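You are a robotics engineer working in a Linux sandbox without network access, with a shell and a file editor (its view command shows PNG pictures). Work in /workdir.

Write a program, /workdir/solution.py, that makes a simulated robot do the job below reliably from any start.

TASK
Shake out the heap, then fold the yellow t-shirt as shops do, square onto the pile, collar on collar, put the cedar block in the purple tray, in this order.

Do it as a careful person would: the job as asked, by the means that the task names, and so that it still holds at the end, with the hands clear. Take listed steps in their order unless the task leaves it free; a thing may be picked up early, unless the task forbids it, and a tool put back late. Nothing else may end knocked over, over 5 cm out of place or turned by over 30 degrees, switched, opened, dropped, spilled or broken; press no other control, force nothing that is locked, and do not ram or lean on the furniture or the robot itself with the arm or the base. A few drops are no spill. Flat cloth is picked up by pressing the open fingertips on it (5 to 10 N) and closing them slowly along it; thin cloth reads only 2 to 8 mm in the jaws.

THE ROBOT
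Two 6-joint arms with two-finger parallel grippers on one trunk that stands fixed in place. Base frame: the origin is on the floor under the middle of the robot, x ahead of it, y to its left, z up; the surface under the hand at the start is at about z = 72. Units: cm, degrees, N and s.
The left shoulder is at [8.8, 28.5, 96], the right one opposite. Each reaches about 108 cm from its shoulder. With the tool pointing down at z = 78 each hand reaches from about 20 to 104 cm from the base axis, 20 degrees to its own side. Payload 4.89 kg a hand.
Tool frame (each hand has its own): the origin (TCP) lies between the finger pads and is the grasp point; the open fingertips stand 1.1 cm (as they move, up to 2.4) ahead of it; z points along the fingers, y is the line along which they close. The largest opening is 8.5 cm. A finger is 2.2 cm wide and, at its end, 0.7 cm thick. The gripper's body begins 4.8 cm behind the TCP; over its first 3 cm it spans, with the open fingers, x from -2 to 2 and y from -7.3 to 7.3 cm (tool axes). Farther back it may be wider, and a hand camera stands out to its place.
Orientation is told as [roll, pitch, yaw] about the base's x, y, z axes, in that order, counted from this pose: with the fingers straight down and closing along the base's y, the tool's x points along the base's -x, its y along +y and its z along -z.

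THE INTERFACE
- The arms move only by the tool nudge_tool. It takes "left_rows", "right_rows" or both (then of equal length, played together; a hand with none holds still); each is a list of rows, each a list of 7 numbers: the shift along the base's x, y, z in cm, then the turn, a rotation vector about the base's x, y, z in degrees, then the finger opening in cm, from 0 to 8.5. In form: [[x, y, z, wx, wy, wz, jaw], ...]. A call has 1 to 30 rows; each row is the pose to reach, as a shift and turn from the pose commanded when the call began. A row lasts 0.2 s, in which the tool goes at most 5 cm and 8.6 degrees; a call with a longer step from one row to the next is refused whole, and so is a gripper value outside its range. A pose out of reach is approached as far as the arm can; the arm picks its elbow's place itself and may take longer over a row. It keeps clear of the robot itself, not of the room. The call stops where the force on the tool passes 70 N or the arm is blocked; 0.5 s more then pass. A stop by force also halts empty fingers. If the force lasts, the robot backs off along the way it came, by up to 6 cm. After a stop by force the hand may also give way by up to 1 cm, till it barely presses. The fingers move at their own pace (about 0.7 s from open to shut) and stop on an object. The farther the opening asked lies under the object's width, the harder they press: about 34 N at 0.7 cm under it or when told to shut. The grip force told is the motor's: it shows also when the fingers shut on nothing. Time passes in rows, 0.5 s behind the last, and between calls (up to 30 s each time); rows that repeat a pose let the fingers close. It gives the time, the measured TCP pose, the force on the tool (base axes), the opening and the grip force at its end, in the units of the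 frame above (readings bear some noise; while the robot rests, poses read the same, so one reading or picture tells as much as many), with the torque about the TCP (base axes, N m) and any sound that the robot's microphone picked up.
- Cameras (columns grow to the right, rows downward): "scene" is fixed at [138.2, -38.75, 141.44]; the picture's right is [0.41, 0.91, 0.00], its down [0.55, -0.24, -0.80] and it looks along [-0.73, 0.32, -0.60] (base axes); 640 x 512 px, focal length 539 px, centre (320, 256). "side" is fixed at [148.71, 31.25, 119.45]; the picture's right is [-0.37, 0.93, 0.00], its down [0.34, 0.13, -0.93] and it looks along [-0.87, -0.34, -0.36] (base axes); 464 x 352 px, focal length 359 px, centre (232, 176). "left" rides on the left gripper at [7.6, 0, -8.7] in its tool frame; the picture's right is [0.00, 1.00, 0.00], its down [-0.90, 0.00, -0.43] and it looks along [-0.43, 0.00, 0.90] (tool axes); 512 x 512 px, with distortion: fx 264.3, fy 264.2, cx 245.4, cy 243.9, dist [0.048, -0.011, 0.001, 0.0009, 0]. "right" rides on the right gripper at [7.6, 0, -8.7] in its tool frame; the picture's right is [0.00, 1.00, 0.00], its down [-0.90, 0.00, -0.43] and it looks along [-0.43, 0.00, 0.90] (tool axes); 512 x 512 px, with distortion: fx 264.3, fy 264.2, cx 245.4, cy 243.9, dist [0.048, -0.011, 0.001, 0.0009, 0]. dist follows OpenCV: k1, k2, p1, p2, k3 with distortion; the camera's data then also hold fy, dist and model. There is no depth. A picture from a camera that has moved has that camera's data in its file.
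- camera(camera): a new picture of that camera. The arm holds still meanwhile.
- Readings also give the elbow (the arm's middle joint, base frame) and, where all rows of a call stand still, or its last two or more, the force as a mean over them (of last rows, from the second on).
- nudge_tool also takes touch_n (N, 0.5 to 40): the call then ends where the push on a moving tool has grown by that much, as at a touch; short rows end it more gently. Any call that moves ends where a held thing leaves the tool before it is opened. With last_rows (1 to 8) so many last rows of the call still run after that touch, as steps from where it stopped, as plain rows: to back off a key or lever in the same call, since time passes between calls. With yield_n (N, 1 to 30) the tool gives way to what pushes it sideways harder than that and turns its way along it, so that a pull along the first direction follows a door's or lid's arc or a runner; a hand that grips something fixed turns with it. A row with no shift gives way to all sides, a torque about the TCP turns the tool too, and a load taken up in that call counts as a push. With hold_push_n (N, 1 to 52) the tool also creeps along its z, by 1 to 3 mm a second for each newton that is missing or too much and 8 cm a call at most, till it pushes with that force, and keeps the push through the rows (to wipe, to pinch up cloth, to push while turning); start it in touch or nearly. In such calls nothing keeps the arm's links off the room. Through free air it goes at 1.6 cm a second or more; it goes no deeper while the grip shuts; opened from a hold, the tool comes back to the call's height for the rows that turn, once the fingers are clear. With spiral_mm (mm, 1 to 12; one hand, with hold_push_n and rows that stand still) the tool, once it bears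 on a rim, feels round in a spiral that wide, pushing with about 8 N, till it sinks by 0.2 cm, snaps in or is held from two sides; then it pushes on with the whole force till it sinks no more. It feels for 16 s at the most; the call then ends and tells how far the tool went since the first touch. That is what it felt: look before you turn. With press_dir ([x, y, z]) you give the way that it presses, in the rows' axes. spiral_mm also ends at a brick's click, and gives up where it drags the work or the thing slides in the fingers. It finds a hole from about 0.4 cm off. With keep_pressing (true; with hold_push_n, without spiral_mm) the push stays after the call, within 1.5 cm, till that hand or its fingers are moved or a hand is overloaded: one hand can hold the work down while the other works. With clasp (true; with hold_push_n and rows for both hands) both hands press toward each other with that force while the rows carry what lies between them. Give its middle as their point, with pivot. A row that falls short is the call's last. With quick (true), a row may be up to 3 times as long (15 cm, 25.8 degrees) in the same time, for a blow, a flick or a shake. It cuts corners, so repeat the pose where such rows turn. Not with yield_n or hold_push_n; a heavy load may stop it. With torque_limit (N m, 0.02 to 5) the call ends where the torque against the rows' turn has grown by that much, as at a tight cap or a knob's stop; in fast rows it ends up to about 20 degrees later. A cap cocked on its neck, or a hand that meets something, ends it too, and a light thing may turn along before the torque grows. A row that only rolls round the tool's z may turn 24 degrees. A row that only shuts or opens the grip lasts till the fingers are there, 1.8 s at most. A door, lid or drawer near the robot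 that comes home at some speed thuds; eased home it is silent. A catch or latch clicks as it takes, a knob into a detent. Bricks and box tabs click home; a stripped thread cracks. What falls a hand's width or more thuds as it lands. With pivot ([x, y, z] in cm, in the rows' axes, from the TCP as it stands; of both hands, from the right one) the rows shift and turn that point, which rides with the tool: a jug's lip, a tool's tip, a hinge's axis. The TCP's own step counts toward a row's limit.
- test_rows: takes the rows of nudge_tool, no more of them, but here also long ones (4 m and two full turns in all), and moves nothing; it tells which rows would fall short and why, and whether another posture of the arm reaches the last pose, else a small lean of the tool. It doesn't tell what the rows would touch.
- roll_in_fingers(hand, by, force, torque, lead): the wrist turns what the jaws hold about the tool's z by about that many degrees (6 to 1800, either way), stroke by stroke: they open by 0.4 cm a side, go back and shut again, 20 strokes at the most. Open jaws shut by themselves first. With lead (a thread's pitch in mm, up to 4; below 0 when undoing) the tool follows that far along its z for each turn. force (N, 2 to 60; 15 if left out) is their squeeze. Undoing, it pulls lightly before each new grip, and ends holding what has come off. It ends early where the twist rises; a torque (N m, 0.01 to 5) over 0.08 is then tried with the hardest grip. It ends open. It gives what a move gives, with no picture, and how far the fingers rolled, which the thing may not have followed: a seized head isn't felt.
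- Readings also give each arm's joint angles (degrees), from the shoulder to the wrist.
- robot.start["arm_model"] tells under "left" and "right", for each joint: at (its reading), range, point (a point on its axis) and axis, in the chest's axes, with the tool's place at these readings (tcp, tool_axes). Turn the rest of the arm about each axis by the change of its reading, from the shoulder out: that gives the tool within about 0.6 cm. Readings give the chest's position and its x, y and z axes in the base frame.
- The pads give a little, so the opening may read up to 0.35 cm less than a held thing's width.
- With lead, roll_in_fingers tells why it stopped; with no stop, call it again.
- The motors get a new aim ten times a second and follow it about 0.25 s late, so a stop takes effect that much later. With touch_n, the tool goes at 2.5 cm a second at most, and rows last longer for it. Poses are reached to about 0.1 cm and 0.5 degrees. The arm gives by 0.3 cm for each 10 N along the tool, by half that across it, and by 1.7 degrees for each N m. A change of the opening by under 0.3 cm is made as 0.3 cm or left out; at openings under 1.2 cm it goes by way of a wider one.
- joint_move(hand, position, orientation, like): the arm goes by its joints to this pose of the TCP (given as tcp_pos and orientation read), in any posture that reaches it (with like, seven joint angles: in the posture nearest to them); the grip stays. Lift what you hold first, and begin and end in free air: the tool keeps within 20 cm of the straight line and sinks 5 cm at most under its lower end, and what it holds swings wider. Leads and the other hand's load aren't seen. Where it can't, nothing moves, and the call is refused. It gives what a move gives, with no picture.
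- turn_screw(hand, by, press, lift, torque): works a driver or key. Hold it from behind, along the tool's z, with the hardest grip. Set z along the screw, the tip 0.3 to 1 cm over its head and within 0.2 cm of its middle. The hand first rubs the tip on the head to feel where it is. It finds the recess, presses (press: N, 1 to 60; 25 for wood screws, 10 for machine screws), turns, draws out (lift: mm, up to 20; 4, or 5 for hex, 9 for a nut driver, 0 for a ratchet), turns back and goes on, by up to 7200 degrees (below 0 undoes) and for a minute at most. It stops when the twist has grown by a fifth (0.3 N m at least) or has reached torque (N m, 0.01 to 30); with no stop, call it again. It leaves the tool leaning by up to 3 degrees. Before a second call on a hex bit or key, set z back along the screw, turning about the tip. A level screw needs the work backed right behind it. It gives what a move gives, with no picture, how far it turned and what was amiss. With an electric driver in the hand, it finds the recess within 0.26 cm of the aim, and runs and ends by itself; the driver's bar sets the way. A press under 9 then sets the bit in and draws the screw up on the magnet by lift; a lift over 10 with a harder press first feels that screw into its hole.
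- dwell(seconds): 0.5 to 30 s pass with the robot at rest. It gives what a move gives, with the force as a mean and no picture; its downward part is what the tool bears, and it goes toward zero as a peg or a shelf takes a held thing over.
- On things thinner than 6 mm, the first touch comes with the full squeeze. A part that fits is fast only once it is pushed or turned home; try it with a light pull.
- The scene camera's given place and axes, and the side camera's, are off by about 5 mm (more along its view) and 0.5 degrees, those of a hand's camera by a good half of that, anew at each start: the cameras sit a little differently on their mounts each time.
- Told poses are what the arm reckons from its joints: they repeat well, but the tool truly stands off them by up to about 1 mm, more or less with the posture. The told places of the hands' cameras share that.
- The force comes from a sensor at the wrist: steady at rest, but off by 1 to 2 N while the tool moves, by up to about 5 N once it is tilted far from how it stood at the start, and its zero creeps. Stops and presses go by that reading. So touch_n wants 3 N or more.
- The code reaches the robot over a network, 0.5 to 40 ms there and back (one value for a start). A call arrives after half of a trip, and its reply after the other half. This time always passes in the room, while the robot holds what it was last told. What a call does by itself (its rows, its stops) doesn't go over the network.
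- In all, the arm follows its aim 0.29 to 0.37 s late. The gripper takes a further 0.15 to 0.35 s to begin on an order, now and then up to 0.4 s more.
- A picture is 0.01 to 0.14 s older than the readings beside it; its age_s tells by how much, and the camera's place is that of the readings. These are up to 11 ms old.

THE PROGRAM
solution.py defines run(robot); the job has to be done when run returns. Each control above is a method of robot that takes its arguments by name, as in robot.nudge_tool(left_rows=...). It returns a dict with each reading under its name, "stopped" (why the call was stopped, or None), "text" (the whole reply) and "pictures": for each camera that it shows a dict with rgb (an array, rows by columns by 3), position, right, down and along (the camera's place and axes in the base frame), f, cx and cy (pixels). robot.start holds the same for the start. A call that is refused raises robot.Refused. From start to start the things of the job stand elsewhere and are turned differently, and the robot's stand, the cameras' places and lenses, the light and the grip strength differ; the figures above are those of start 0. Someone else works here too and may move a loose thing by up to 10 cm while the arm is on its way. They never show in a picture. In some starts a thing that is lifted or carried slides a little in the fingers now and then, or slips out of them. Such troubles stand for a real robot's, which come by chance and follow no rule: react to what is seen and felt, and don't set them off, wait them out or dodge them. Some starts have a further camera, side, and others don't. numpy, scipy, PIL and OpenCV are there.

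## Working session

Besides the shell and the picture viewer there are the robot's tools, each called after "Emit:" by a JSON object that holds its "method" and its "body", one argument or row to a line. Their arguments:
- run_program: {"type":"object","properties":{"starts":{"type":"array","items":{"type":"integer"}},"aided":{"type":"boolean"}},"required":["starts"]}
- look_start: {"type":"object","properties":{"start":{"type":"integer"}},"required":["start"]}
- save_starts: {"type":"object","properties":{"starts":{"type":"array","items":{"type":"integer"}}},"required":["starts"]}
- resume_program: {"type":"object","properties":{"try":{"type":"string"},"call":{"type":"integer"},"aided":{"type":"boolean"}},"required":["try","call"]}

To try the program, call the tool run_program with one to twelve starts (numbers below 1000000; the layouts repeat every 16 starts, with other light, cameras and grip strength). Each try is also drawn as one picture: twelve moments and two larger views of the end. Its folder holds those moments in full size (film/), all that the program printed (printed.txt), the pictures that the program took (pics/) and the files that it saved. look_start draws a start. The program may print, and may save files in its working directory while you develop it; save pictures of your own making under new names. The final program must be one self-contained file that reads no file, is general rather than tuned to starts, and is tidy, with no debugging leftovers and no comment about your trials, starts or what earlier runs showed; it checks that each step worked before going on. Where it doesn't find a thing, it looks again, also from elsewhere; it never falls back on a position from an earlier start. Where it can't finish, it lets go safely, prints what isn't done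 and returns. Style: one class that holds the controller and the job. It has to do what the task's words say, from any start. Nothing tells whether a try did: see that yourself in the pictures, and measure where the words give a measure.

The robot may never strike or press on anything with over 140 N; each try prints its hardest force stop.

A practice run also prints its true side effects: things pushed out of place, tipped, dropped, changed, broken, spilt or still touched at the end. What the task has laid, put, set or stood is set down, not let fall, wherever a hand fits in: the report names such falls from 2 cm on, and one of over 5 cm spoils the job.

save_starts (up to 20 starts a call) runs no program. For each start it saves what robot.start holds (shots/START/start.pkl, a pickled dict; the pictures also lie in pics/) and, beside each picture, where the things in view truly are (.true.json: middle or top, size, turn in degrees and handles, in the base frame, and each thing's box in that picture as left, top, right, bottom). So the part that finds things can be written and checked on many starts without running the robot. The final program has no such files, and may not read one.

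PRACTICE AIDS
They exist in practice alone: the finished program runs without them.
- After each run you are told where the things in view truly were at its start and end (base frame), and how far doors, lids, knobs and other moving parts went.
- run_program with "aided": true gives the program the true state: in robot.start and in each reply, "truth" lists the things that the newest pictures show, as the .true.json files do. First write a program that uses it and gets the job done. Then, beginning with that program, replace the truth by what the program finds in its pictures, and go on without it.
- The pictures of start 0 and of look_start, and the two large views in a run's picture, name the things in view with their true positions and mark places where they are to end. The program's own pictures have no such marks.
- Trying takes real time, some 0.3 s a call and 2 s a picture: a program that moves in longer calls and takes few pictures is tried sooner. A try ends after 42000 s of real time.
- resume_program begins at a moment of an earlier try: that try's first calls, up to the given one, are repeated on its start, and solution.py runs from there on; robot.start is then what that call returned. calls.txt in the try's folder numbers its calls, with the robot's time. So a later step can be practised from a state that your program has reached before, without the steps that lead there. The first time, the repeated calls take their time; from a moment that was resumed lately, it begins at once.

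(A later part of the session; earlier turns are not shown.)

View /workdir/dev/o.png

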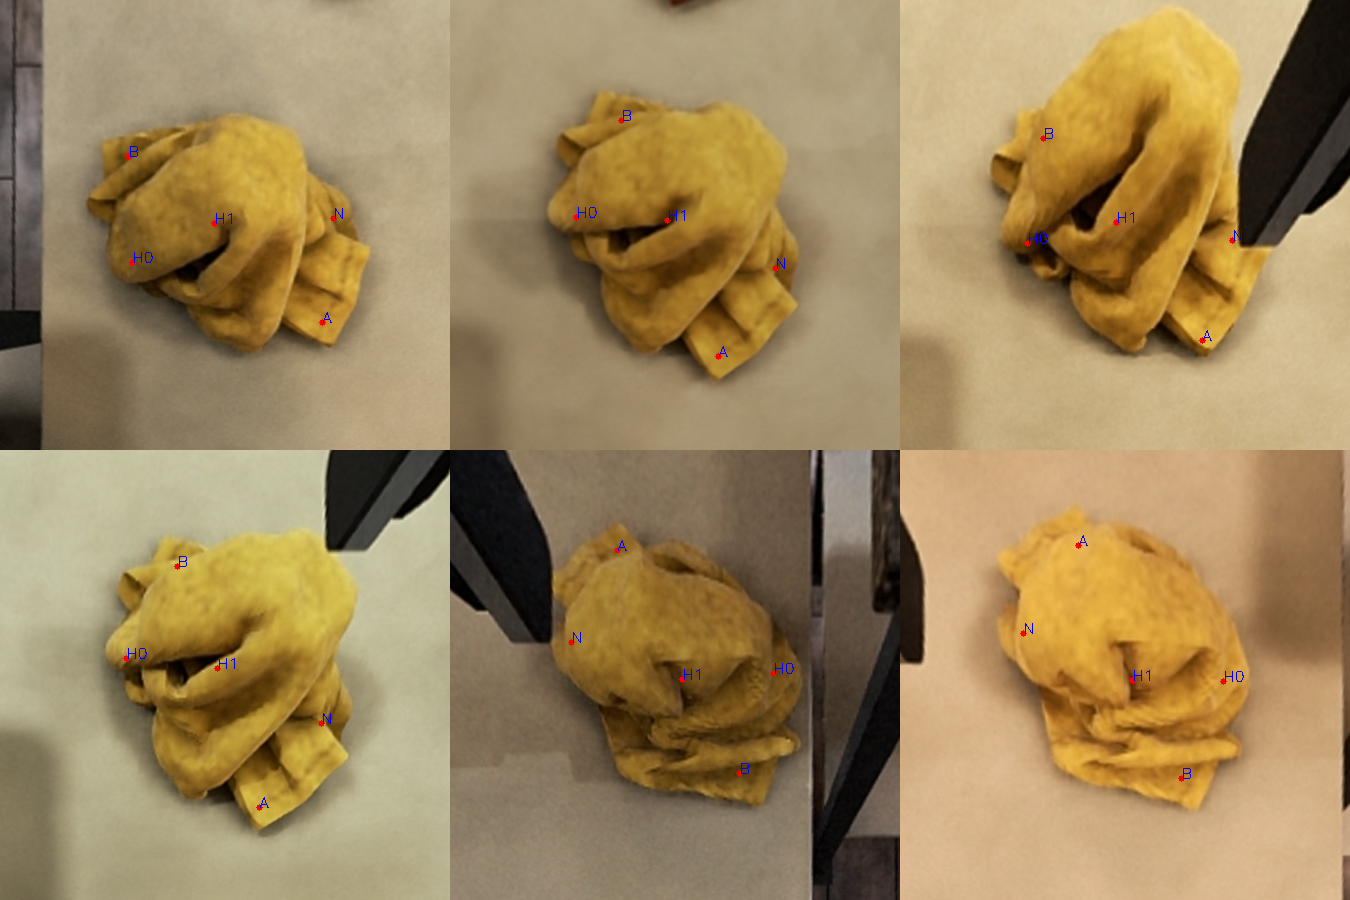

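```bash
cd /workdir; ls; ls dev runs; cat dev/core.py
```

```text
dev
pics
runs
shots
solution.py
start0
dev:
base.py
core.py
e1.py
e2.py
e3.py
e4.py
e5.py
e6.py
e7.py
e8.py
m0.png
m1.png
m2.png
m3.png
o.png
show.py
util.py

runs:
002_start0
003_start0
003_start2
003_start5
003_start8
004_start0
004_start2
004_start5
004_start8
005_start0
006_start0
007_start0
008_start0
009_start0
import time
import cv2
import numpy as np
from scipy import ndimage
from scipy.spatial.transform import Rotation

HANDS = ("left", "right")
SIDE = {"left": 1.0, "right": -1.0}
OTHER = {"left": "right", "right": "left"}
TABLE = 72.0
UP = np.array([0.0, 0.0, 1.0])
TOOL_DOWN = np.diag([-1.0, 1.0, -1.0])
CELL = 0.2
MAP_X = np.arange(10.0, 135.0, CELL)
MAP_Y = np.arange(-90.0, 100.0, CELL)
T0 = time.time()


def log(*a):
    with open('log.txt', 'a') as f:
        print(f'[{time.time()-T0:5.0f}]', *[np.round(x, 1).tolist() if isinstance(x, np.ndarray) else round(float(x), 2) if isinstance(x, (float, np.floating)) else x for x in a], file=f)


def unit(v):
    v = np.asarray(v, float)
    return v / (np.linalg.norm(v) + 1e-9)


def across(v):
    return np.array([-v[1], v[0]])


def heading(v):
    return float(np.degrees(np.arctan2(v[1], v[0])))


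def wrap(angle, period=360.0):
    return (angle + period / 2) % period - period / 2


def at(xy, height):
    """The point that high over the table."""
    return np.array([xy[0], xy[1], TABLE + height])


def attitude(yaw=0.0, lean=(0.0, 0.0)):
    """Fingers down, turned by yaw; then the wrist leans along the level vector lean (degrees)."""
    return Rotation.from_rotvec([-lean[1], lean[0], 0.0], degrees=True) * Rotation.from_euler("z", yaw, degrees=True)


def finger_length(jaw):
    """How far the fingertips stand ahead of the TCP."""
    return np.sqrt(5.7 ** 2 - (max(jaw, 1.0) / 2 - 0.5) ** 2) - 3.2


class Pose:
    """A hand's pose, told by the point between its fingertips."""

    def __init__(self, tip, rot, jaw):
        self.tip, self.rot, self.jaw = np.asarray(tip, float), rot, float(jaw)

    @classmethod
    def from_tcp(cls, tcp, rot, jaw):
        return cls(np.asarray(tcp, float) - rot.apply(UP) * finger_length(jaw), rot, jaw)

    @property
    def tcp(self):
        return self.tip + self.rot.apply(UP) * finger_length(self.jaw)

    def but(self, tip=None, rot=None, jaw=None, shift=(0.0, 0.0, 0.0)):
        return Pose((self.tip if tip is None else np.asarray(tip, float)) + shift,
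                    self.rot if rot is None else rot, self.jaw if jaw is None else jaw)

    def toward(self, other, f):
        turn = Rotation.from_rotvec(f * (other.rot * self.rot.inv()).as_rotvec())
        return Pose(self.tip + f * (other.tip - self.tip), turn * self.rot, self.jaw + f * (other.jaw - self.jaw))


class Core:
    def __init__(self, robot):
        self.robot = robot
        self.state = robot.start
        self.aim = {}
        for hand in HANDS:
            jaw = 0.0 if self.state[hand + "_gripper_force"] > 5 else min(self.state[hand + "_grip_width"], 8.5)
            self.aim[hand] = self.measured(hand, jaw)

    def measured(self, hand, jaw):
        rot = Rotation.from_euler("xyz", self.state[hand + "_orientation"], degrees=True)
        return Pose.from_tcp(self.state[hand + "_tcp_pos"], rot, jaw)

    def force(self, hand):
        return np.array(self.state[hand + "_contact_force"], float)

    def width(self, hand):
        return self.state[hand + "_grip_width"]

    def show(self, tag):
        log(tag, 't', self.state['clock'], *[x for h in HANDS for x in ('|', self.measured(h, self.aim[h].jaw).tip, 'F', self.force(h), 'w', self.width(h))])

    def play(self, paths, **options):
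        """Plays one pose a row. Tells whether the hands got to the end."""
        count = max(len(path) for path in paths.values())
        for first in range(0, count, 30):
            rows, ends = {}, {}
            for hand, path in paths.items():
                part = (path + [path[-1]] * (count - len(path)))[first:first + 30]
                origin = self.aim[hand]
                rows[hand + "_rows"] = [
                    [*map(float, p.tcp - origin.tcp), *map(float, (p.rot * origin.rot.inv()).as_rotvec(degrees=True)), p.jaw]
                    for p in part]
                ends[hand] = part[-1]
            self.state = self.robot.nudge_tool(**rows, **options)
            odd = [l for l in self.state['text'].split('\n') if not l.startswith(('clock', 'left_', 'right_', 'chest', 'left joints', 'right joints'))]
            if odd: log('    !', ' / '.join(odd)[:200])
            arrived = not self.state["stopped"]
            for hand, end in ends.items():
                now = self.measured(hand, end.jaw)
                if np.linalg.norm(now.tcp - end.tcp) > 1.5 or (now.rot * end.rot.inv()).magnitude() > 0.08:
                    arrived = False
            for hand, end in ends.items():
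                self.aim[hand] = end if arrived else self.measured(hand, end.jaw)
            if not arrived:
                return False
        return True

    def rows(self, ways, step=4.8, turn=8.3, least=1):
        """Cuts the hands' ways (lists of poses, passed together) into rows."""
        now = {hand: self.aim[hand] for hand in ways}
        ways = {hand: way if isinstance(way, list) else [way] for hand, way in ways.items()}
        paths = {hand: [] for hand in ways}
        for k in range(max(len(way) for way in ways.values())):
            goal = {hand: way[min(k, len(way) - 1)] for hand, way in ways.items()}
            count = least
            for hand in ways:
                angle = (goal[hand].rot * now[hand].rot.inv()).magnitude()
                length = np.linalg.norm(goal[hand].tcp - now[hand].tcp) + 0.5 * angle
                count = max(count, int(np.ceil(max(length / step, np.degrees(angle) / turn))))
            for hand in ways:
                paths[hand] += [now[hand].toward(goal[hand], (i + 1) / count) for i in range(count)]
            now = goal
        return paths

    def move(self, ways, step=4.8, turn=8.3, least=1, **options):
        return self.play(self.rows(ways, step, turn, least), **options)

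    @staticmethod
    def arm(hand, pose):
        """The arm's links as (from, to, radius), and how much reach is left."""
        base = np.array([6.0, 42.0 * SIDE[hand], 96.0])
        axes = pose.rot.as_matrix() @ TOOL_DOWN
        tool = axes[:, 2]
        wrist = pose.tcp - 24.2 * tool
        flat = (wrist - base)[:2]
        angle = np.arctan2(flat[1], flat[0]) + SIDE[hand] * np.arcsin(min(1.0, 13.4 / np.linalg.norm(flat)))
        ahead = np.array([np.cos(angle), np.sin(angle), 0.0])
        left = np.cross(UP, ahead)
        inward = -SIDE[hand] * left
        link = unit(np.cross(tool, left))
        knuckle = wrist - 10.0 * link
        span = knuckle - 13.4 * inward - base
        length = np.linalg.norm(span)
        along = np.clip((length ** 2 + 42.5 ** 2 - 39.2 ** 2) / (2 * length), -42.5, 42.5)
        elbow = base + unit(span) * along + np.cross(unit(span), left) * np.sqrt(42.5 ** 2 - along ** 2)
        palm = pose.tcp - 7.5 * tool
        spread = axes[:, 1] * (1.5 + 0.42 * pose.jaw)
        lens = pose.tcp + 7.6 * axes[:, 0] - 10.0 * tool
        links = [(base + 13.8 * inward, elbow + 13.8 * inward, 6.0), (elbow, base + span, 5.0),
                 (base + span, knuckle + inward, 5.0), (knuckle - link, wrist + link, 5.0),
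                 (wrist - tool, palm - 3 * tool, 4.8), (palm - spread, palm + spread, 2.6), (lens, lens - 2 * tool, 3.2),
                 (palm, pose.tip - 1.5 * tool, 1.5 + 0.4 * pose.jaw)]
        return links, min(81.6 - length, length - 22.0)

    def spare(self, hand, pose):
        return self.arm(hand, pose)[1]

    def reaching(self, hand, tip, yaw, jaw, lean=(0.0, 0.0), margin=0.6):
        """The pose at tip that leans toward the shoulder no more than its reach needs."""
        home = unit(np.array([6.0, 42.0 * SIDE[hand]]) - tip[:2])
        poses = []
        for extra in np.arange(0.0, 76.0, 2.5):
            share = max(0.0, 1 - extra / 60.0)
            poses.append(Pose(tip, attitude(yaw, np.asarray(lean) * share + home * extra), jaw))
            if self.spare(hand, poses[-1]) >= margin:
                return poses[-1]
        return max(poses, key=lambda pose: self.spare(hand, pose))

    def clearance(self, left, right):
        """The least gap between the two arms."""
        f = np.linspace(0, 1, 12)[:, None]
        balls = []
        for hand, pose in zip(HANDS, (left, right)):
            links = self.arm(hand, pose)[0]
            balls.append((np.vstack([a + f * (b - a) for a, b, _ in links]), np.repeat([r for *_, r in links], len(f))))
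        (p, r), (q, s) = balls
        return float((np.linalg.norm(p[:, None] - q[None], axis=2) - r[:, None] - s[None]).min())

    def picture(self, camera):
        return self.robot.camera(camera=camera)["pictures"][camera]

    @staticmethod
    def project(picture, points):
        rays = points - picture["position"]
        depth = np.maximum(rays @ picture["along"], 1e-3)
        x, y = np.clip(rays @ picture["right"] / depth, -1.5, 1.5), np.clip(rays @ picture["down"] / depth, -1.5, 1.5)
        k1, k2, p1, p2, k3 = picture.get("dist", np.zeros(5))
        r2 = x * x + y * y
        gain = 1 + r2 * (k1 + r2 * (k2 + r2 * k3))
        x, y = x * gain + 2 * p1 * x * y + p2 * (r2 + 2 * x * x), y * gain + p1 * (r2 + 2 * y * y) + 2 * p2 * x * y
        return x * picture["f"] + picture["cx"], y * picture.get("fy", picture["f"]) + picture["cy"]

    def top_view(self, picture, height):
        x, y = np.meshgrid(MAP_X, MAP_Y, indexing="ij")
        u, v = self.project(picture, np.stack([x, y, np.full_like(x, TABLE + height)], -1))
        return cv2.remap(picture["rgb"], u.astype(np.float32), v.astype(np.float32), cv2.INTER_LINEAR).astype(np.float32)

    def outline(self, picture, height=0.4):
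        rgb = self.top_view(picture, height)
        r, g, b = rgb[..., 0] + 1, rgb[..., 1], rgb[..., 2]
        mask = (b / r < 0.48) & (g / r > 0.62) & (r > 60)
        labels, n = ndimage.label(ndimage.binary_opening(mask, iterations=2))
        mask = ndimage.binary_fill_holes(labels == 1 + np.argmax(np.bincount(labels.ravel())[1:]))
        i, j = np.nonzero(mask)
        return np.stack([MAP_X[i], MAP_Y[j]], 1)

    def pinch(self, grips, jaw=4.0, hover=7.0, press=7.0, still=1.0):
        """grips: hand -> (spot of the inner finger, outward direction, thickness, yaw)"""
        down = {}
        for hand, (spot, out, thick, yaw) in grips.items():
            down[hand] = Pose(at(spot + out * jaw / 2, thick - 0.3), attitude(yaw, out * np.degrees(thick * 0.7 / jaw)), jaw)
        self.move({h: [p.but(shift=UP * hover), p.but(shift=UP * 0.9), p, p] for h, p in down.items()}); self.show('down')
        paths = {}
        for hand, pose in down.items():
            out = np.append(grips[hand][1], 0.0)
            pose = pose.but(shift=UP * np.clip((self.force(hand)[2] - press) / 33.0, -0.3, 0.5))
            wiggle = np.append(across(out), 0.0) * 0.15
            paths[hand] = [pose.but(shift=wiggle)]
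            for i, opening in enumerate(np.append(np.linspace(jaw, 0, 6)[1:], [0, 0, 0])):
                closed = jaw - np.append([jaw, jaw], np.append(np.linspace(jaw, 0, 6)[1:], [0, 0, 0]))[i + 1]
                paths[hand].append(pose.but(jaw=opening, shift=-out * still * min(closed, jaw - 0.5) / 2 + wiggle * (i % 2)))
        self.play(paths); self.show('pinched')

    def turn_over(self, goals, arc, end_height, lean=35.0, n=8):
        ways = {}
        for hand, (goal, inward) in goals.items():
            start = self.aim[hand]
            end = Pose(at(goal, end_height[hand]), attitude(0, inward * lean) * start.rot, 0.0)
            ways[hand] = []
            for i in range(1, n + 1):
                a = np.pi * i / n
                f = (1 - np.cos(a)) / 2
                ways[hand].append(Pose(start.tip + f * (end.tip - start.tip) + UP * arc[hand] * np.sin(a), start.toward(end, i / n).rot, 0.0))
        self.move(ways, step=3.0); self.show('folded')

    def release(self, hands, jaw=2.5):
        ways = {}
        for hand in hands:
            p = self.aim[hand]; back = p.rot.apply(UP)
            ways[hand] = [p.but(jaw=jaw, shift=UP * 0.2), p.but(jaw=jaw, shift=UP * 0.4), p.but(jaw=jaw, shift=UP * 0.6), p.but(jaw=jaw, shift=UP * 0.8), p.but(jaw=jaw, shift=UP * .8 + back * 2), p.but(jaw=jaw, shift=UP * 3 + back * 6)]
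        self.move(ways)
```

```bash
cd /workdir; cat dev/util.py dev/show.py; for f in dev/e4.py dev/e5.py dev/e6.py dev/e7.py dev/e8.py; do echo "#### $f"; cat $f; done
```

```text
import pickle,cv2,numpy as np,json,glob,os
def project(p,P):
    d=np.asarray(P,float)-np.asarray(p['position'])
    z=d@np.asarray(p['along']); x=d@np.asarray(p['right'])/z; y=d@np.asarray(p['down'])/z
    if 'dist' in p:
        k1,k2,p1,p2,k3=p['dist']; r=x*x+y*y; g=1+k1*r+k2*r*r+k3*r**3
        x,y=x*g+2*p1*x*y+p2*(r+2*x*x), y*g+p1*(r+2*y*y)+2*p2*x*y
        z=np.where(r>2.5,-1,z)
    u=x*p['f']+p['cx']; v=y*p.get('fy',p['f'])+p['cy']
    return np.stack([np.where(z>0,u,-1),np.where(z>0,v,-1)],-1)
def ortho(p,z=72,x0=20,x1=135,y0=-80,y1=90,res=0.25):
    xs=np.arange(x1,x0,-res); ys=np.arange(y1,y0,-res)
    X,Y=np.meshgrid(xs,ys,indexing='ij')
    uv=project(p,np.stack([X,Y,np.full_like(X,z)],-1)).astype(np.float32)
    return cv2.remap(p['rgb'],uv[...,0],uv[...,1],cv2.INTER_CUBIC)
def grid(im,x1,y1,res,step=10):
    im=im.copy();H,W=im.shape[:2]
    for x in range(0,200,step):
        r=int((x1-x)/res)
        if 0<=r<H: cv2.line(im,(0,r),(8,r),(0,255,0),1); cv2.putText(im,str(x),(10,r+4),0,.35,(0,255,0),1)
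    for y in range(-200,200,step):
        c=int((y1-y)/res)
        if 0<=c<W: cv2.line(im,(c,0),(c,8),(0,255,0),1); cv2.putText(im,str(y),(c-8,20),0,.35,(0,255,0),1)
    return im
def loadpic(f):
    p=json.load(open(f[:-4]+'.json')); p['rgb']=cv2.imread(f)[:,:,::-1].copy(); return p
def montage(ims,n,size=None):
    if size: ims=[cv2.resize(i,size,interpolation=cv2.INTER_AREA) for i in ims]
    H=max(i.shape[0] for i in ims);W=max(i.shape[1] for i in ims)
    ims=[np.pad(i,((0,H-i.shape[0]),(0,W-i.shape[1]),(0,0))) for i in ims]
    while len(ims)%n: ims.append(np.zeros_like(ims[0]))
    return np.vstack([np.hstack(ims[i:i+n]) for i in range(0,len(ims),n)])
def save(f,im): cv2.imwrite(f,np.ascontiguousarray(im[:,:,::-1]))
import sys; sys.path.insert(0,'/workdir/dev')
from util import *
# show.py out cols size files...
fs=sys.argv[3:]
ims=[]
for f in fs:
    im=cv2.imread(f)[:,:,::-1].copy(); h=int(sys.argv[2]); im=cv2.resize(im,(im.shape[1]*h//im.shape[0],h),interpolation=cv2.INTER_AREA)
    cv2.putText(im,f.split('runs/')[-1].replace('/pics','').replace('.png',''),(4,14),0,.45,(0,255,0),1); ims.append(im)
save('/workdir/dev/o.png',montage(ims,int(sys.argv[1])))
#### dev/e4.py
def run(robot):
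    b=B(robot); D=ori(0,0,0)
    def test(**t):
        a={h+'_rows':[[*map(float,np.array(p)-b.pos(h)),*map(float,(R*b.rot(h).inv()).as_rotvec(degrees=True)),4.0]] for h,(p,R) in t.items()}
        r=robot.test_rows(**a); log({h:(p,np.round(R.as_euler('xyz',degrees=True)).tolist()) for h,(p,R) in t.items()},r['text'][:400].replace('\n',' / '))
        return r
    r=test(left=((62,10,76),D),right=((62,-10,76),D)); log(list(r))
    test(left=((62,8,76),D),right=((62,-8,76),D))
    test(left=((62,6,76),D),right=((62,-6,76),D))
    test(left=((62,8,76),ori(0,0,-90)),right=((62,-8,76),ori(0,0,90)))
    test(left=((62,4,76),ori(-20,0,0)),right=((62,-4,76),ori(20,0,0)))
    test(left=((75,10,76),D),right=((57,10,76),D))
    test(left=((88,15,76),D),right=((48,15,76),D))
    test(left=((100,20,76),D))
    test(left=((100,20,76),ori(0,-20,0)))
    test(left=((30,20,76),D))
    o=b.shirt() or {}
    p=np.array([68,15.9]);q=np.array([63.6,-15.5])
    b.pinch(left=(p+(-1.8,-1.8),45),right=(q+(-1.5,2),-45))
    b.go(left=[((64,14.3,90),),((55,14.3,122),)],right=[((60,-13.5,90),),((55,-13.5,122),)],step=4.9); b.show('lifted')
    b.pic('scene'); b.pic('side'); b.tr()
    way=[(40,122),(45,115),(84,76),(86,75.2)]
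    b.go(left=[((x,14.3,z),) for x,z in way],right=[((x,-13.5,z),) for x,z in way],step=4); b.show('laid')
    b.go(left=[((86,14.3,75),None,4),((86,15,80),),((50,40,105),)],right=[((86,-13.5,75),None,4),((86,-14,80),),((64,0,112),ori(0,15,0),8.5)],step=4.9); b.show('off')
    b.pic('scene'); b.pic('right'); b.tr()
#### dev/e5.py
def arc(p,q,h,z0,z1,R0=None,R1=None,n=8):
    out=[]
    for i in range(1,n+1):
        a=np.pi*i/n; f=(1-np.cos(a))/2
        R=None if R0 is None else Rot.from_rotvec((R1*R0.inv()).as_rotvec()*i/n)*R0
        out.append(((*(np.array(p)+f*(np.array(q)-p)),z0+f*(z1-z0)+h*np.sin(a)),R))
    return out
def run(robot):
    b=B(robot); D=ori(0,0,0)
    for sg,far,near,ch,cs in ((1,'left','right',.65,-.4),(-1,'right','left',.65,-.4)):
        p=(85.5,ch+sg*14.5); q=(54,cs+sg*16.5)
        b.go(**{far:((80,sg*20,92),D,4),near:((52,-sg*5,92),D,4)},step=4.9)
        b.pinch(**{far:(p,0),near:(q,0,.15)})
        p2=(85.5,ch+sg*(18-14.5)); q2=(54,cs+sg*(18-16.5))
        T=ori(sg*-30,0,0)
        b.go(**{far:arc(p,p2,4,74.7,75.2,D,T),near:arc(q,q2,6,74.7,75.6,D,T)},step=3); b.show('folded')
        b.pic('side')
        P,Q=b.pos(far),b.pos(near)
        b.go(**{far:[(P+(0,-sg*.3,.3),None,3),(P+(0,-sg*.6,.6),None,3),(P+(0,-sg*1,8),)],near:[(Q+(0,-sg*.3,.3),None,3),(Q+(0,-sg*.6,.6),None,3),(Q+(0,-sg*1,8),)]},n=2)
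        b.go(**{far:((55,sg*40,100),D),near:((64,0,105),ori(0,15,0),8.5)},step=4.9); b.show('off')
        b.pic(near); b.pic('side'); b.tr()
#### dev/e6.py
def edge(P,x,sg,half=1.0):
    q=P[np.abs(P[:,0]-x)<half,1]; return sg*np.percentile(sg*q,99.5)
def run(robot):
    b=Core(robot); D=attitude(); Y=np.array([0,1.]); X=np.array([1.,0])
    P=b.outline(b.picture('right'))
    def look(hand):
        b.move({hand:Pose((63,SIDE[hand]*3,108),attitude(0,(12,0)),8.5),OTHER[hand]:Pose((55,-SIDE[hand]*32,95),D,4)})
        P=b.outline(b.picture(hand)); b.picture('side')
        log('x',P[:,0].min(),P[:,0].max(),'edges',np.array([[edge(P,x,1),edge(P,x,-1)] for x in np.linspace(P[:,0].min()+4,P[:,0].max()-2,6)]))
        return P
    for sg,far,near in ((1,'left','right'),(-1,'right','left')):
        xh=P[:,0].max()-2.6; xs=54.0
        eh=edge(P,xh,sg); es=edge(P,xs,sg); ea=edge(P,66,sg); ea=ea+(ea-eh)*(66-xs)/(xh-66)
        fh=eh-sg*6.0; fs=ea-sg*6.2
        gh=eh-sg*2.4; gs=ea-sg*0.5
        log('edges',eh,es,ea)
        b.move({far:Pose((80,sg*20,86),D,4),near:Pose((54,sg*0,88),D,4)})
        b.pinch({far:(np.array([xh,gh]),sg*Y,.2,0),near:(np.array([xs,gs]),sg*Y,.3,0)})
        b.turn_over({far:((xh,2*fh-gh+sg*1.2),-sg*Y),near:((xs,2*fs-gs+sg*1.2),-sg*Y)},{far:2.2,near:3.5},{far:1.0,near:1.2})
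        b.picture('side')
        b.release(HANDS)
        P=look(near)
    x0,x1=P[:,0].min(),P[:,0].max()
    yc=(edge(P,x0+6,1)+edge(P,x0+6,-1))/2; yh=(edge(P,x1-3,1)+edge(P,x1-3,-1))/2
    g=x0+5.5; f=x0+23
    b.move({h:Pose((g,yc+SIDE[h]*12,86),attitude(SIDE[h]*-90),4) for h in HANDS})
    b.pinch({h:(np.array([g,yc+SIDE[h]*7]),-X,.4,SIDE[h]*-90) for h in HANDS})
    b.picture('side')
    b.turn_over({h:((2*f-g-2,yh+SIDE[h]*7),X) for h in HANDS},{h:11 for h in HANDS},{h:1.6 for h in HANDS},n=12)
    b.picture('side')
    b.release(HANDS)
    P=look('right')
#### dev/e7.py
def edge(P,x,sg,half=1.0):
    q=P[np.abs(P[:,0]-x)<half,1]; return sg*np.percentile(sg*q,99.5)
def run(robot):
    b=Core(robot); D=attitude(); Y=np.array([0,1.]); X=np.array([1.,0])
    def look(hand,p=None,hh=1.0):
        b.move({hand:Pose(p or (57,SIDE[hand]*3,100),attitude(0,(12,0)),8.5),OTHER[hand]:Pose((55,-SIDE[hand]*32,95),D,4)})
        P=b.outline(b.picture(hand),hh); b.picture('side')
        log('x',P[:,0].min(),P[:,0].max(),'edges',np.array([[edge(P,x,1),edge(P,x,-1)] for x in np.linspace(P[:,0].min()+4,P[:,0].max()-2,6)]))
        return P
    P=b.outline(b.picture('left'))
    x0,x1=P[:,0].min(),P[:,0].max()-.4
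    yc=(edge(P,x0+6,1)+edge(P,x0+6,-1))/2; yh=(edge(P,x1-3,1)+edge(P,x1-3,-1))/2
    g=x1-2.4; land=x0+3.6+2.4
    b.move({h:Pose((g-4,yh+SIDE[h]*12,84),attitude(SIDE[h]*-90),4) for h in HANDS})
    b.pinch({h:(np.array([g,yh+SIDE[h]*8]),X,.4,SIDE[h]*-90) for h in HANDS})
    b.picture('side')
    b.turn_over({h:((land,yc+SIDE[h]*8),-X) for h in HANDS},{h:10 for h in HANDS},{h:1.8 for h in HANDS},n=12,lean=5)
    b.picture('side')
    b.release(HANDS)
    P=look('right')
    x0,x1=P[:,0].min(),P[:,0].max()
    yc=(edge(P,x1-3,1)+edge(P,x1-3,-1))/2
    b.move({'right':Pose((x1,yc,84),attitude(90),5)})
    b.pinch({'right':(np.array([x1-3.0,yc]),X,.5,90)},jaw=5)
    b.picture('side')
    p=b.aim['right']
    b.move({'right':[p.but(shift=(-3,0,8)),p.but(shift=(-14,0,22)),p.but(shift=(-16,0,32))]},step=3); b.show('up')
    b.picture('side'); b.picture('scene')
    p=b.aim['right']
    b.move({'right':[p.but(tip=(52,-40.3,104),rot=attitude(0)),p.but(tip=(52,-40.3,104),rot=attitude(-90))]},step=3); b.show('over')
    b.picture('side'); b.picture('scene')
    p=b.aim['right']
    b.move({'right':[p.but(tip=(54,-40.3,98)),p.but(tip=(66,-40.3,88)),p.but(tip=(73,-40.3,81)),p.but(tip=(76,-40.3,78.5),rot=attitude(-90,(10,0)))]},step=2.5); b.show('laid')
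    b.picture('side'); b.picture('scene')
    b.release(['right'],3.5)
    P=look('right',(62,-40,102),6.0); b.picture('scene')
#### dev/e8.py
def edge(P,x,sg,half=1.0):
    q=P[np.abs(P[:,0]-x)<half,1]; return sg*np.percentile(sg*q,99.5)
def run(robot):
    b=Core(robot); D=attitude(); Y=np.array([0,1.]); X=np.array([1.,0])
    def look(hand,p=None,hh=1.0):
        b.move({hand:Pose(p or (57,SIDE[hand]*3,100),attitude(0,(12,0)),8.5),OTHER[hand]:Pose((55,-SIDE[hand]*20,95),D,4)})
        P=b.outline(b.picture(hand),hh); b.picture('side')
        log('x',P[:,0].min(),P[:,0].max(),'edges',np.array([[edge(P,x,1),edge(P,x,-1)] for x in np.linspace(P[:,0].min()+4,P[:,0].max()-2,6)]))
        return P
    P=b.outline(b.picture('right'),1.0)
    x0,x1=P[:,0].min(),P[:,0].max()
    yc=(edge(P,x1-3,1)+edge(P,x1-3,-1))/2
    yaw={h:SIDE[h]*-90 for h in HANDS}; half=8.0
    b.move({h:Pose((x1,yc+SIDE[h]*12,84),attitude(yaw[h]),4.5) for h in HANDS})
    b.pinch({h:(np.array([x1-2.6,yc+SIDE[h]*half]),X,.5,yaw[h]) for h in HANDS},jaw=4.5)
    b.picture('side')
    def both(pts,step=3):
        ways={h:[b.reaching(h,np.array([x,y+SIDE[h]*half,z]),yaw[h],0,(l,0)) for x,y,z,l in pts] for h in HANDS}
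        log('spare',np.array([b.spare('left',p) for p in ways['left']]),'clear',np.array([b.clearance(*q) for q in zip(ways['left'],ways['right'])]))
        b.move(ways,step=step)
    both([(x1-4,yc,79,0),(x1-12,yc,92,0),(x1-16,yc,101,0)]); b.show('up')
    b.picture('side'); b.picture('scene')
    both([(65,-20,101,-10),(73,-33,101,-10),(79,-40.3,101,-10)]); b.show('over')
    b.picture('side'); b.picture('scene')
    both([(79,-40.3,97,-10),(74,-40.3,92,-15),(66,-40.3,85,-20),(61,-40.3,80.5,-30),(58.3,-40.3,78,-35)],2); b.show('laid')
    b.picture('side'); b.picture('scene')
    b.release(HANDS,3)
    P=look('right',(62,-40,102),6.0); b.picture('scene')
```

```bash
cd /workdir; cat dev/base.py; for f in dev/e3.py; do echo "#### $f"; cat $f; done; ls runs/004_start0 runs/004_start0/pics; cat runs/004_start0/log.txt | head -50
```

```text
import numpy as np, cv2, time
from scipy.spatial.transform import Rotation as Rot
R0=Rot.from_matrix(np.diag([-1.,1,-1]))
def ori(r,p,y): return Rot.from_euler('xyz',[r,p,y],degrees=True)
T0=time.time()
def log(*a):
    with open('log.txt','a') as f: print(f'[{time.time()-T0:5.0f}]',*a,file=f)
class B:
    def __init__(s,robot):
        s.robot=robot; s.r=robot.start; s.truth=robot.start.get('truth')
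        s.jaw={h:(8.5 if s.r[h+'_grip_width']>8 else (0 if s.r[h+'_gripper_force']>5 else s.r[h+'_grip_width'])) for h in ('left','right')}
    def pos(s,h): return np.array(s.r[h+'_tcp_pos'],float)
    def rot(s,h): return ori(*s.r[h+'_orientation'])
    def took(s,r):
        if 'left_tcp_pos' in r: s.r=r
        if r.get('truth'): s.truth=r['truth']
        if r.get('stopped'): log('   stopped:',r['stopped'][:110])
        return r
    def show(s,tag=''):
        r=s.r
        log(tag,'t',r['clock'],*[f"| {h[0]} {np.round(r[h+'_tcp_pos'],1).tolist()} F{r[h+'_contact_force']} w{r[h+'_grip_width']}".replace(', ',',') for h in ('left','right')])
    def rows(s,paths,**kw):
        """paths: hand -> list of (pos, rot, jaw), absolute"""
        n=max(len(p) for p in paths.values())
        for i in range(0,n,30):
            a={}
            for h,p in paths.items():
                p=(list(p)+[p[-1]]*(n-len(p)))[i:i+30]
                P,R=s.pos(h),s.rot(h)
                a[h+'_rows']=[[*map(float,np.asarray(q)-P),*map(float,(o*R.inv()).as_rotvec(degrees=True)),float(j)] for q,o,j in p]
                s.jaw[h]=p[-1][2]
            r=s.took(s.robot.nudge_tool(**a,**kw))
            if r.get('stopped'): break
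        return r
    def go(s,step=4.0,turn=7.5,hold=0,n=1,**kw):
        """left=[(pos,rot,jaw),...] way points; None keeps"""
        ways={h:kw.pop(h) for h in ('left','right') if h in kw}
        ways={h:(w if isinstance(w,list) else [w]) for h,w in ways.items()}
        cur={h:(s.pos(h),s.rot(h),s.jaw[h]) for h in ways}
        paths={h:[] for h in ways}
        for k in range(max(len(w) for w in ways.values())):
            to={}
            for h,w in ways.items():
                t=tuple(w[min(k,len(w)-1)])+(None,None)
                to[h]=tuple(c if v is None else v for v,c in zip(t,cur[h]))
            m=max([n]+[int(np.ceil(max(np.linalg.norm(np.asarray(to[h][0])-cur[h][0])/step,np.degrees((to[h][1]*cur[h][1].inv()).magnitude())/turn))) for h in ways])
            for h in ways:
                (p0,r0,j0),(p1,r1,j1)=cur[h],to[h]; rv=(r1*r0.inv()).as_rotvec()
                for i in range(1,m+1):
                    f=i/m; paths[h].append((p0+f*(np.asarray(p1,float)-p0),Rot.from_rotvec(f*rv)*r0,j0+f*(j1-j0)))
                cur[h]=(np.asarray(p1,float),r1,j1)
        for h in ways: paths[h]+=[paths[h][-1]]*hold
        return s.rows(paths,**kw)
    def pic(s,c):
        r=s.took(s.robot.camera(camera=c)); return r['pictures'][c]
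    def shirt(s):
        t=s.truth; t=t['things'] if isinstance(t,dict) else t
        for o in t:
            if o['name']=='yellow t-shirt': return o
    def tip(s,w): return 1.17+np.sqrt(5.7**2-(w/2-.5)**2)-4.29
    def pinch(s,w=4.0,z=72,hi=9,**at):
        """hand=(xy,yaw[,thick])"""
        at={h:(np.array(a[0],float),a[1],a[2] if len(a)>2 else 0) for h,a in at.items()}
        s.go(**{h:[((*p,z+hi),ori(0,0,y),w),((*p,z+t+s.tip(w)+.6),),((*p,z+t+s.tip(w)-.05),)] for h,(p,y,t) in at.items()},step=4.9,turn=8.4); s.show('down')
        paths={}
        for h,(p,y,t) in at.items():
            R=ori(0,0,y); e=R.apply([1,0,0]); paths[h]=[]
            for i,j in enumerate(list(np.linspace(w,0,6)[1:])+[0,0,0]):
                paths[h].append((np.array((*p,z+t+s.tip(max(j,1))-.0))+e*.15*((i+1)%2),R,j))
        s.rows(paths); s.show('pinched')
    def tr(s):
        o=s.shirt(); log({k:o[k] for k in ('own_corners','neck','lies_open','top_z')}); return o
def yaw_of(d,mid=0): return (np.degrees(np.arctan2(d[1],d[0]))-mid+90)%180-90+mid
def unit(d): return np.asarray(d)/np.linalg.norm(d)
#### dev/e3.py
def run(robot):
    b=B(robot)
    k={62:0,60:2,47:5,53:8}[int(round(b.pos('left')[0]))]
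    o=b.shirt(); c=np.array(o['centre'][:2]); p=np.array(o['own_corners'][2][:2]); q=np.array(o['own_corners'][3][:2])
    d=unit(c-p); e=unit(c-q); D=ori(0,0,0)
    if k in (0,2):
        b.pinch(right=(p+2*d,yaw_of(d)),left=(q+2*e,yaw_of(e)),hi=16)
        b.go(left=[((*q,95),),((62,17,120),D)],right=[((*p,95),),((62,-17,120),D)],step=4.9); b.show('lifted')
        b.pic('scene'); b.tr()
        b.go(left=((62,27,120),),right=((62,-27,120),),step=.5,touch_n=3); b.show('stretched')
        b.pic('scene'); b.pic('side'); b.tr()
        w=(b.pos('left')[1]-b.pos('right')[1])/2-.3
        way=[(80,112),(80,105),(45,78),(42,75)] if k==0 else [(50,112),(50,105),(82,78),(85,75)]
        b.go(left=[((x,w,z),) for x,z in way],right=[((x,-w,z),) for x,z in way],step=4); b.show('laid')
        x=way[-1][0]
        b.go(left=[((x,w,75.1),None,4),((x,w+2,80),),((50,40,105),)],right=[((x,-w,75.1),None,4),((x,-w-2,80),),((58,0,112),ori(0,15,0),8.5)],step=4.9); b.show('off')
    else:
        b.pinch(left=(p+2*d,yaw_of(d)),hi=16)
        P=b.pos('left')
        way=[((P[0],P[1],100),),((62,10,118),D),((62,-12,112),),((62,20,80),),((62,30,76),)] if k==5 else [((P[0],P[1],80),),((62,-15,80),),((62,-20,76),)]
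        b.go(left=way,right=((45,-45,105),),step=4.9); b.show('laid')
        P=b.pos('left')
        b.go(left=[(P+(0,0,.2),None,5),(P+(0,0,10),),((50,45,105),D)],step=4.9)
        b.go(right=((58,0,112),ori(0,15,0)),step=4.9)
    b.pic('scene'); b.pic('right'); b.tr()
runs/004_start0:
calls.txt
film
film.png
log.txt
pics
printed.txt
solution.py

runs/004_start0/pics:
000_left.json
000_left.png
000_right.json
000_right.png
000_scene.json
000_scene.png
000_side.json
000_side.png
005_scene.json
005_scene.png
007_scene.json
007_scene.png
008_side.json
008_side.png
012_scene.json
012_scene.png
013_right.json
013_right.png
[  152] pinched t 11.4 | l [64.9,43.9,75.0] F[-0.9,0.3,9.6] w0.6 | r [54.2,31.4,74.7] F[0.5,-0.3,2.2] w0.68
[  215] lifted t 15.4 | l [62.0,16.9,119.6] F[1.0,-1.2,-0.2] w0.48 | r [62.0,-16.9,119.9] F[-0.5,2.1,-0.3] w0.68
[  216] {'own_corners': [[64.4, 13.0, 90.0], [63.6, -14.9, 95.0], [59.7, -16.8, 117.8], [64.7, 16.5, 116.4]], 'neck': [62.5, 0.9, 106.7], 'lies_open': 0.14, 'top_z': 119.5}
[  231]    stopped: stopped in row 3 (left hand): the force on the tool changed by as much as was asked; the commanded pose now li
[  231] stretched t 16.7 | l [62.0,17.4,119.6] F[-0.5,-2.7,-0.2] w0.48 | r [62.0,-17.3,119.9] F[-0.6,2.5,-0.4] w0.68
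[  233] {'own_corners': [[63.1, 13.8, 89.9], [63.5, -14.7, 94.9], [59.8, -17.1, 117.7], [64.6, 17.0, 116.5]], 'neck': [62.5, 1.1, 107.0], 'lies_open': 0.12, 'top_z': 119.5}
[  299] laid t 21.6 | l [42.1,17.1,75.2] F[2.2,-2.1,6.9] w0.48 | r [42.0,-17.1,75.2] F[0.6,1.8,2.1] w0.68
[  319] off t 24.7 | l [49.9,40.1,104.7] F[-0.4,0.3,-0.6] w3.96 | r [58.0,0.0,111.9] F[0.6,-0.6,-1.2] w8.52
[  320] {'own_corners': [[68.0, 15.9, 72.8], [63.6, -15.5, 72.2], [45.2, -18.4, 72.8], [44.9, 17.6, 73.5]], 'neck': [52.2, 1.8, 72.6], 'lies_open': 0.6, 'top_z': 76.6}
```

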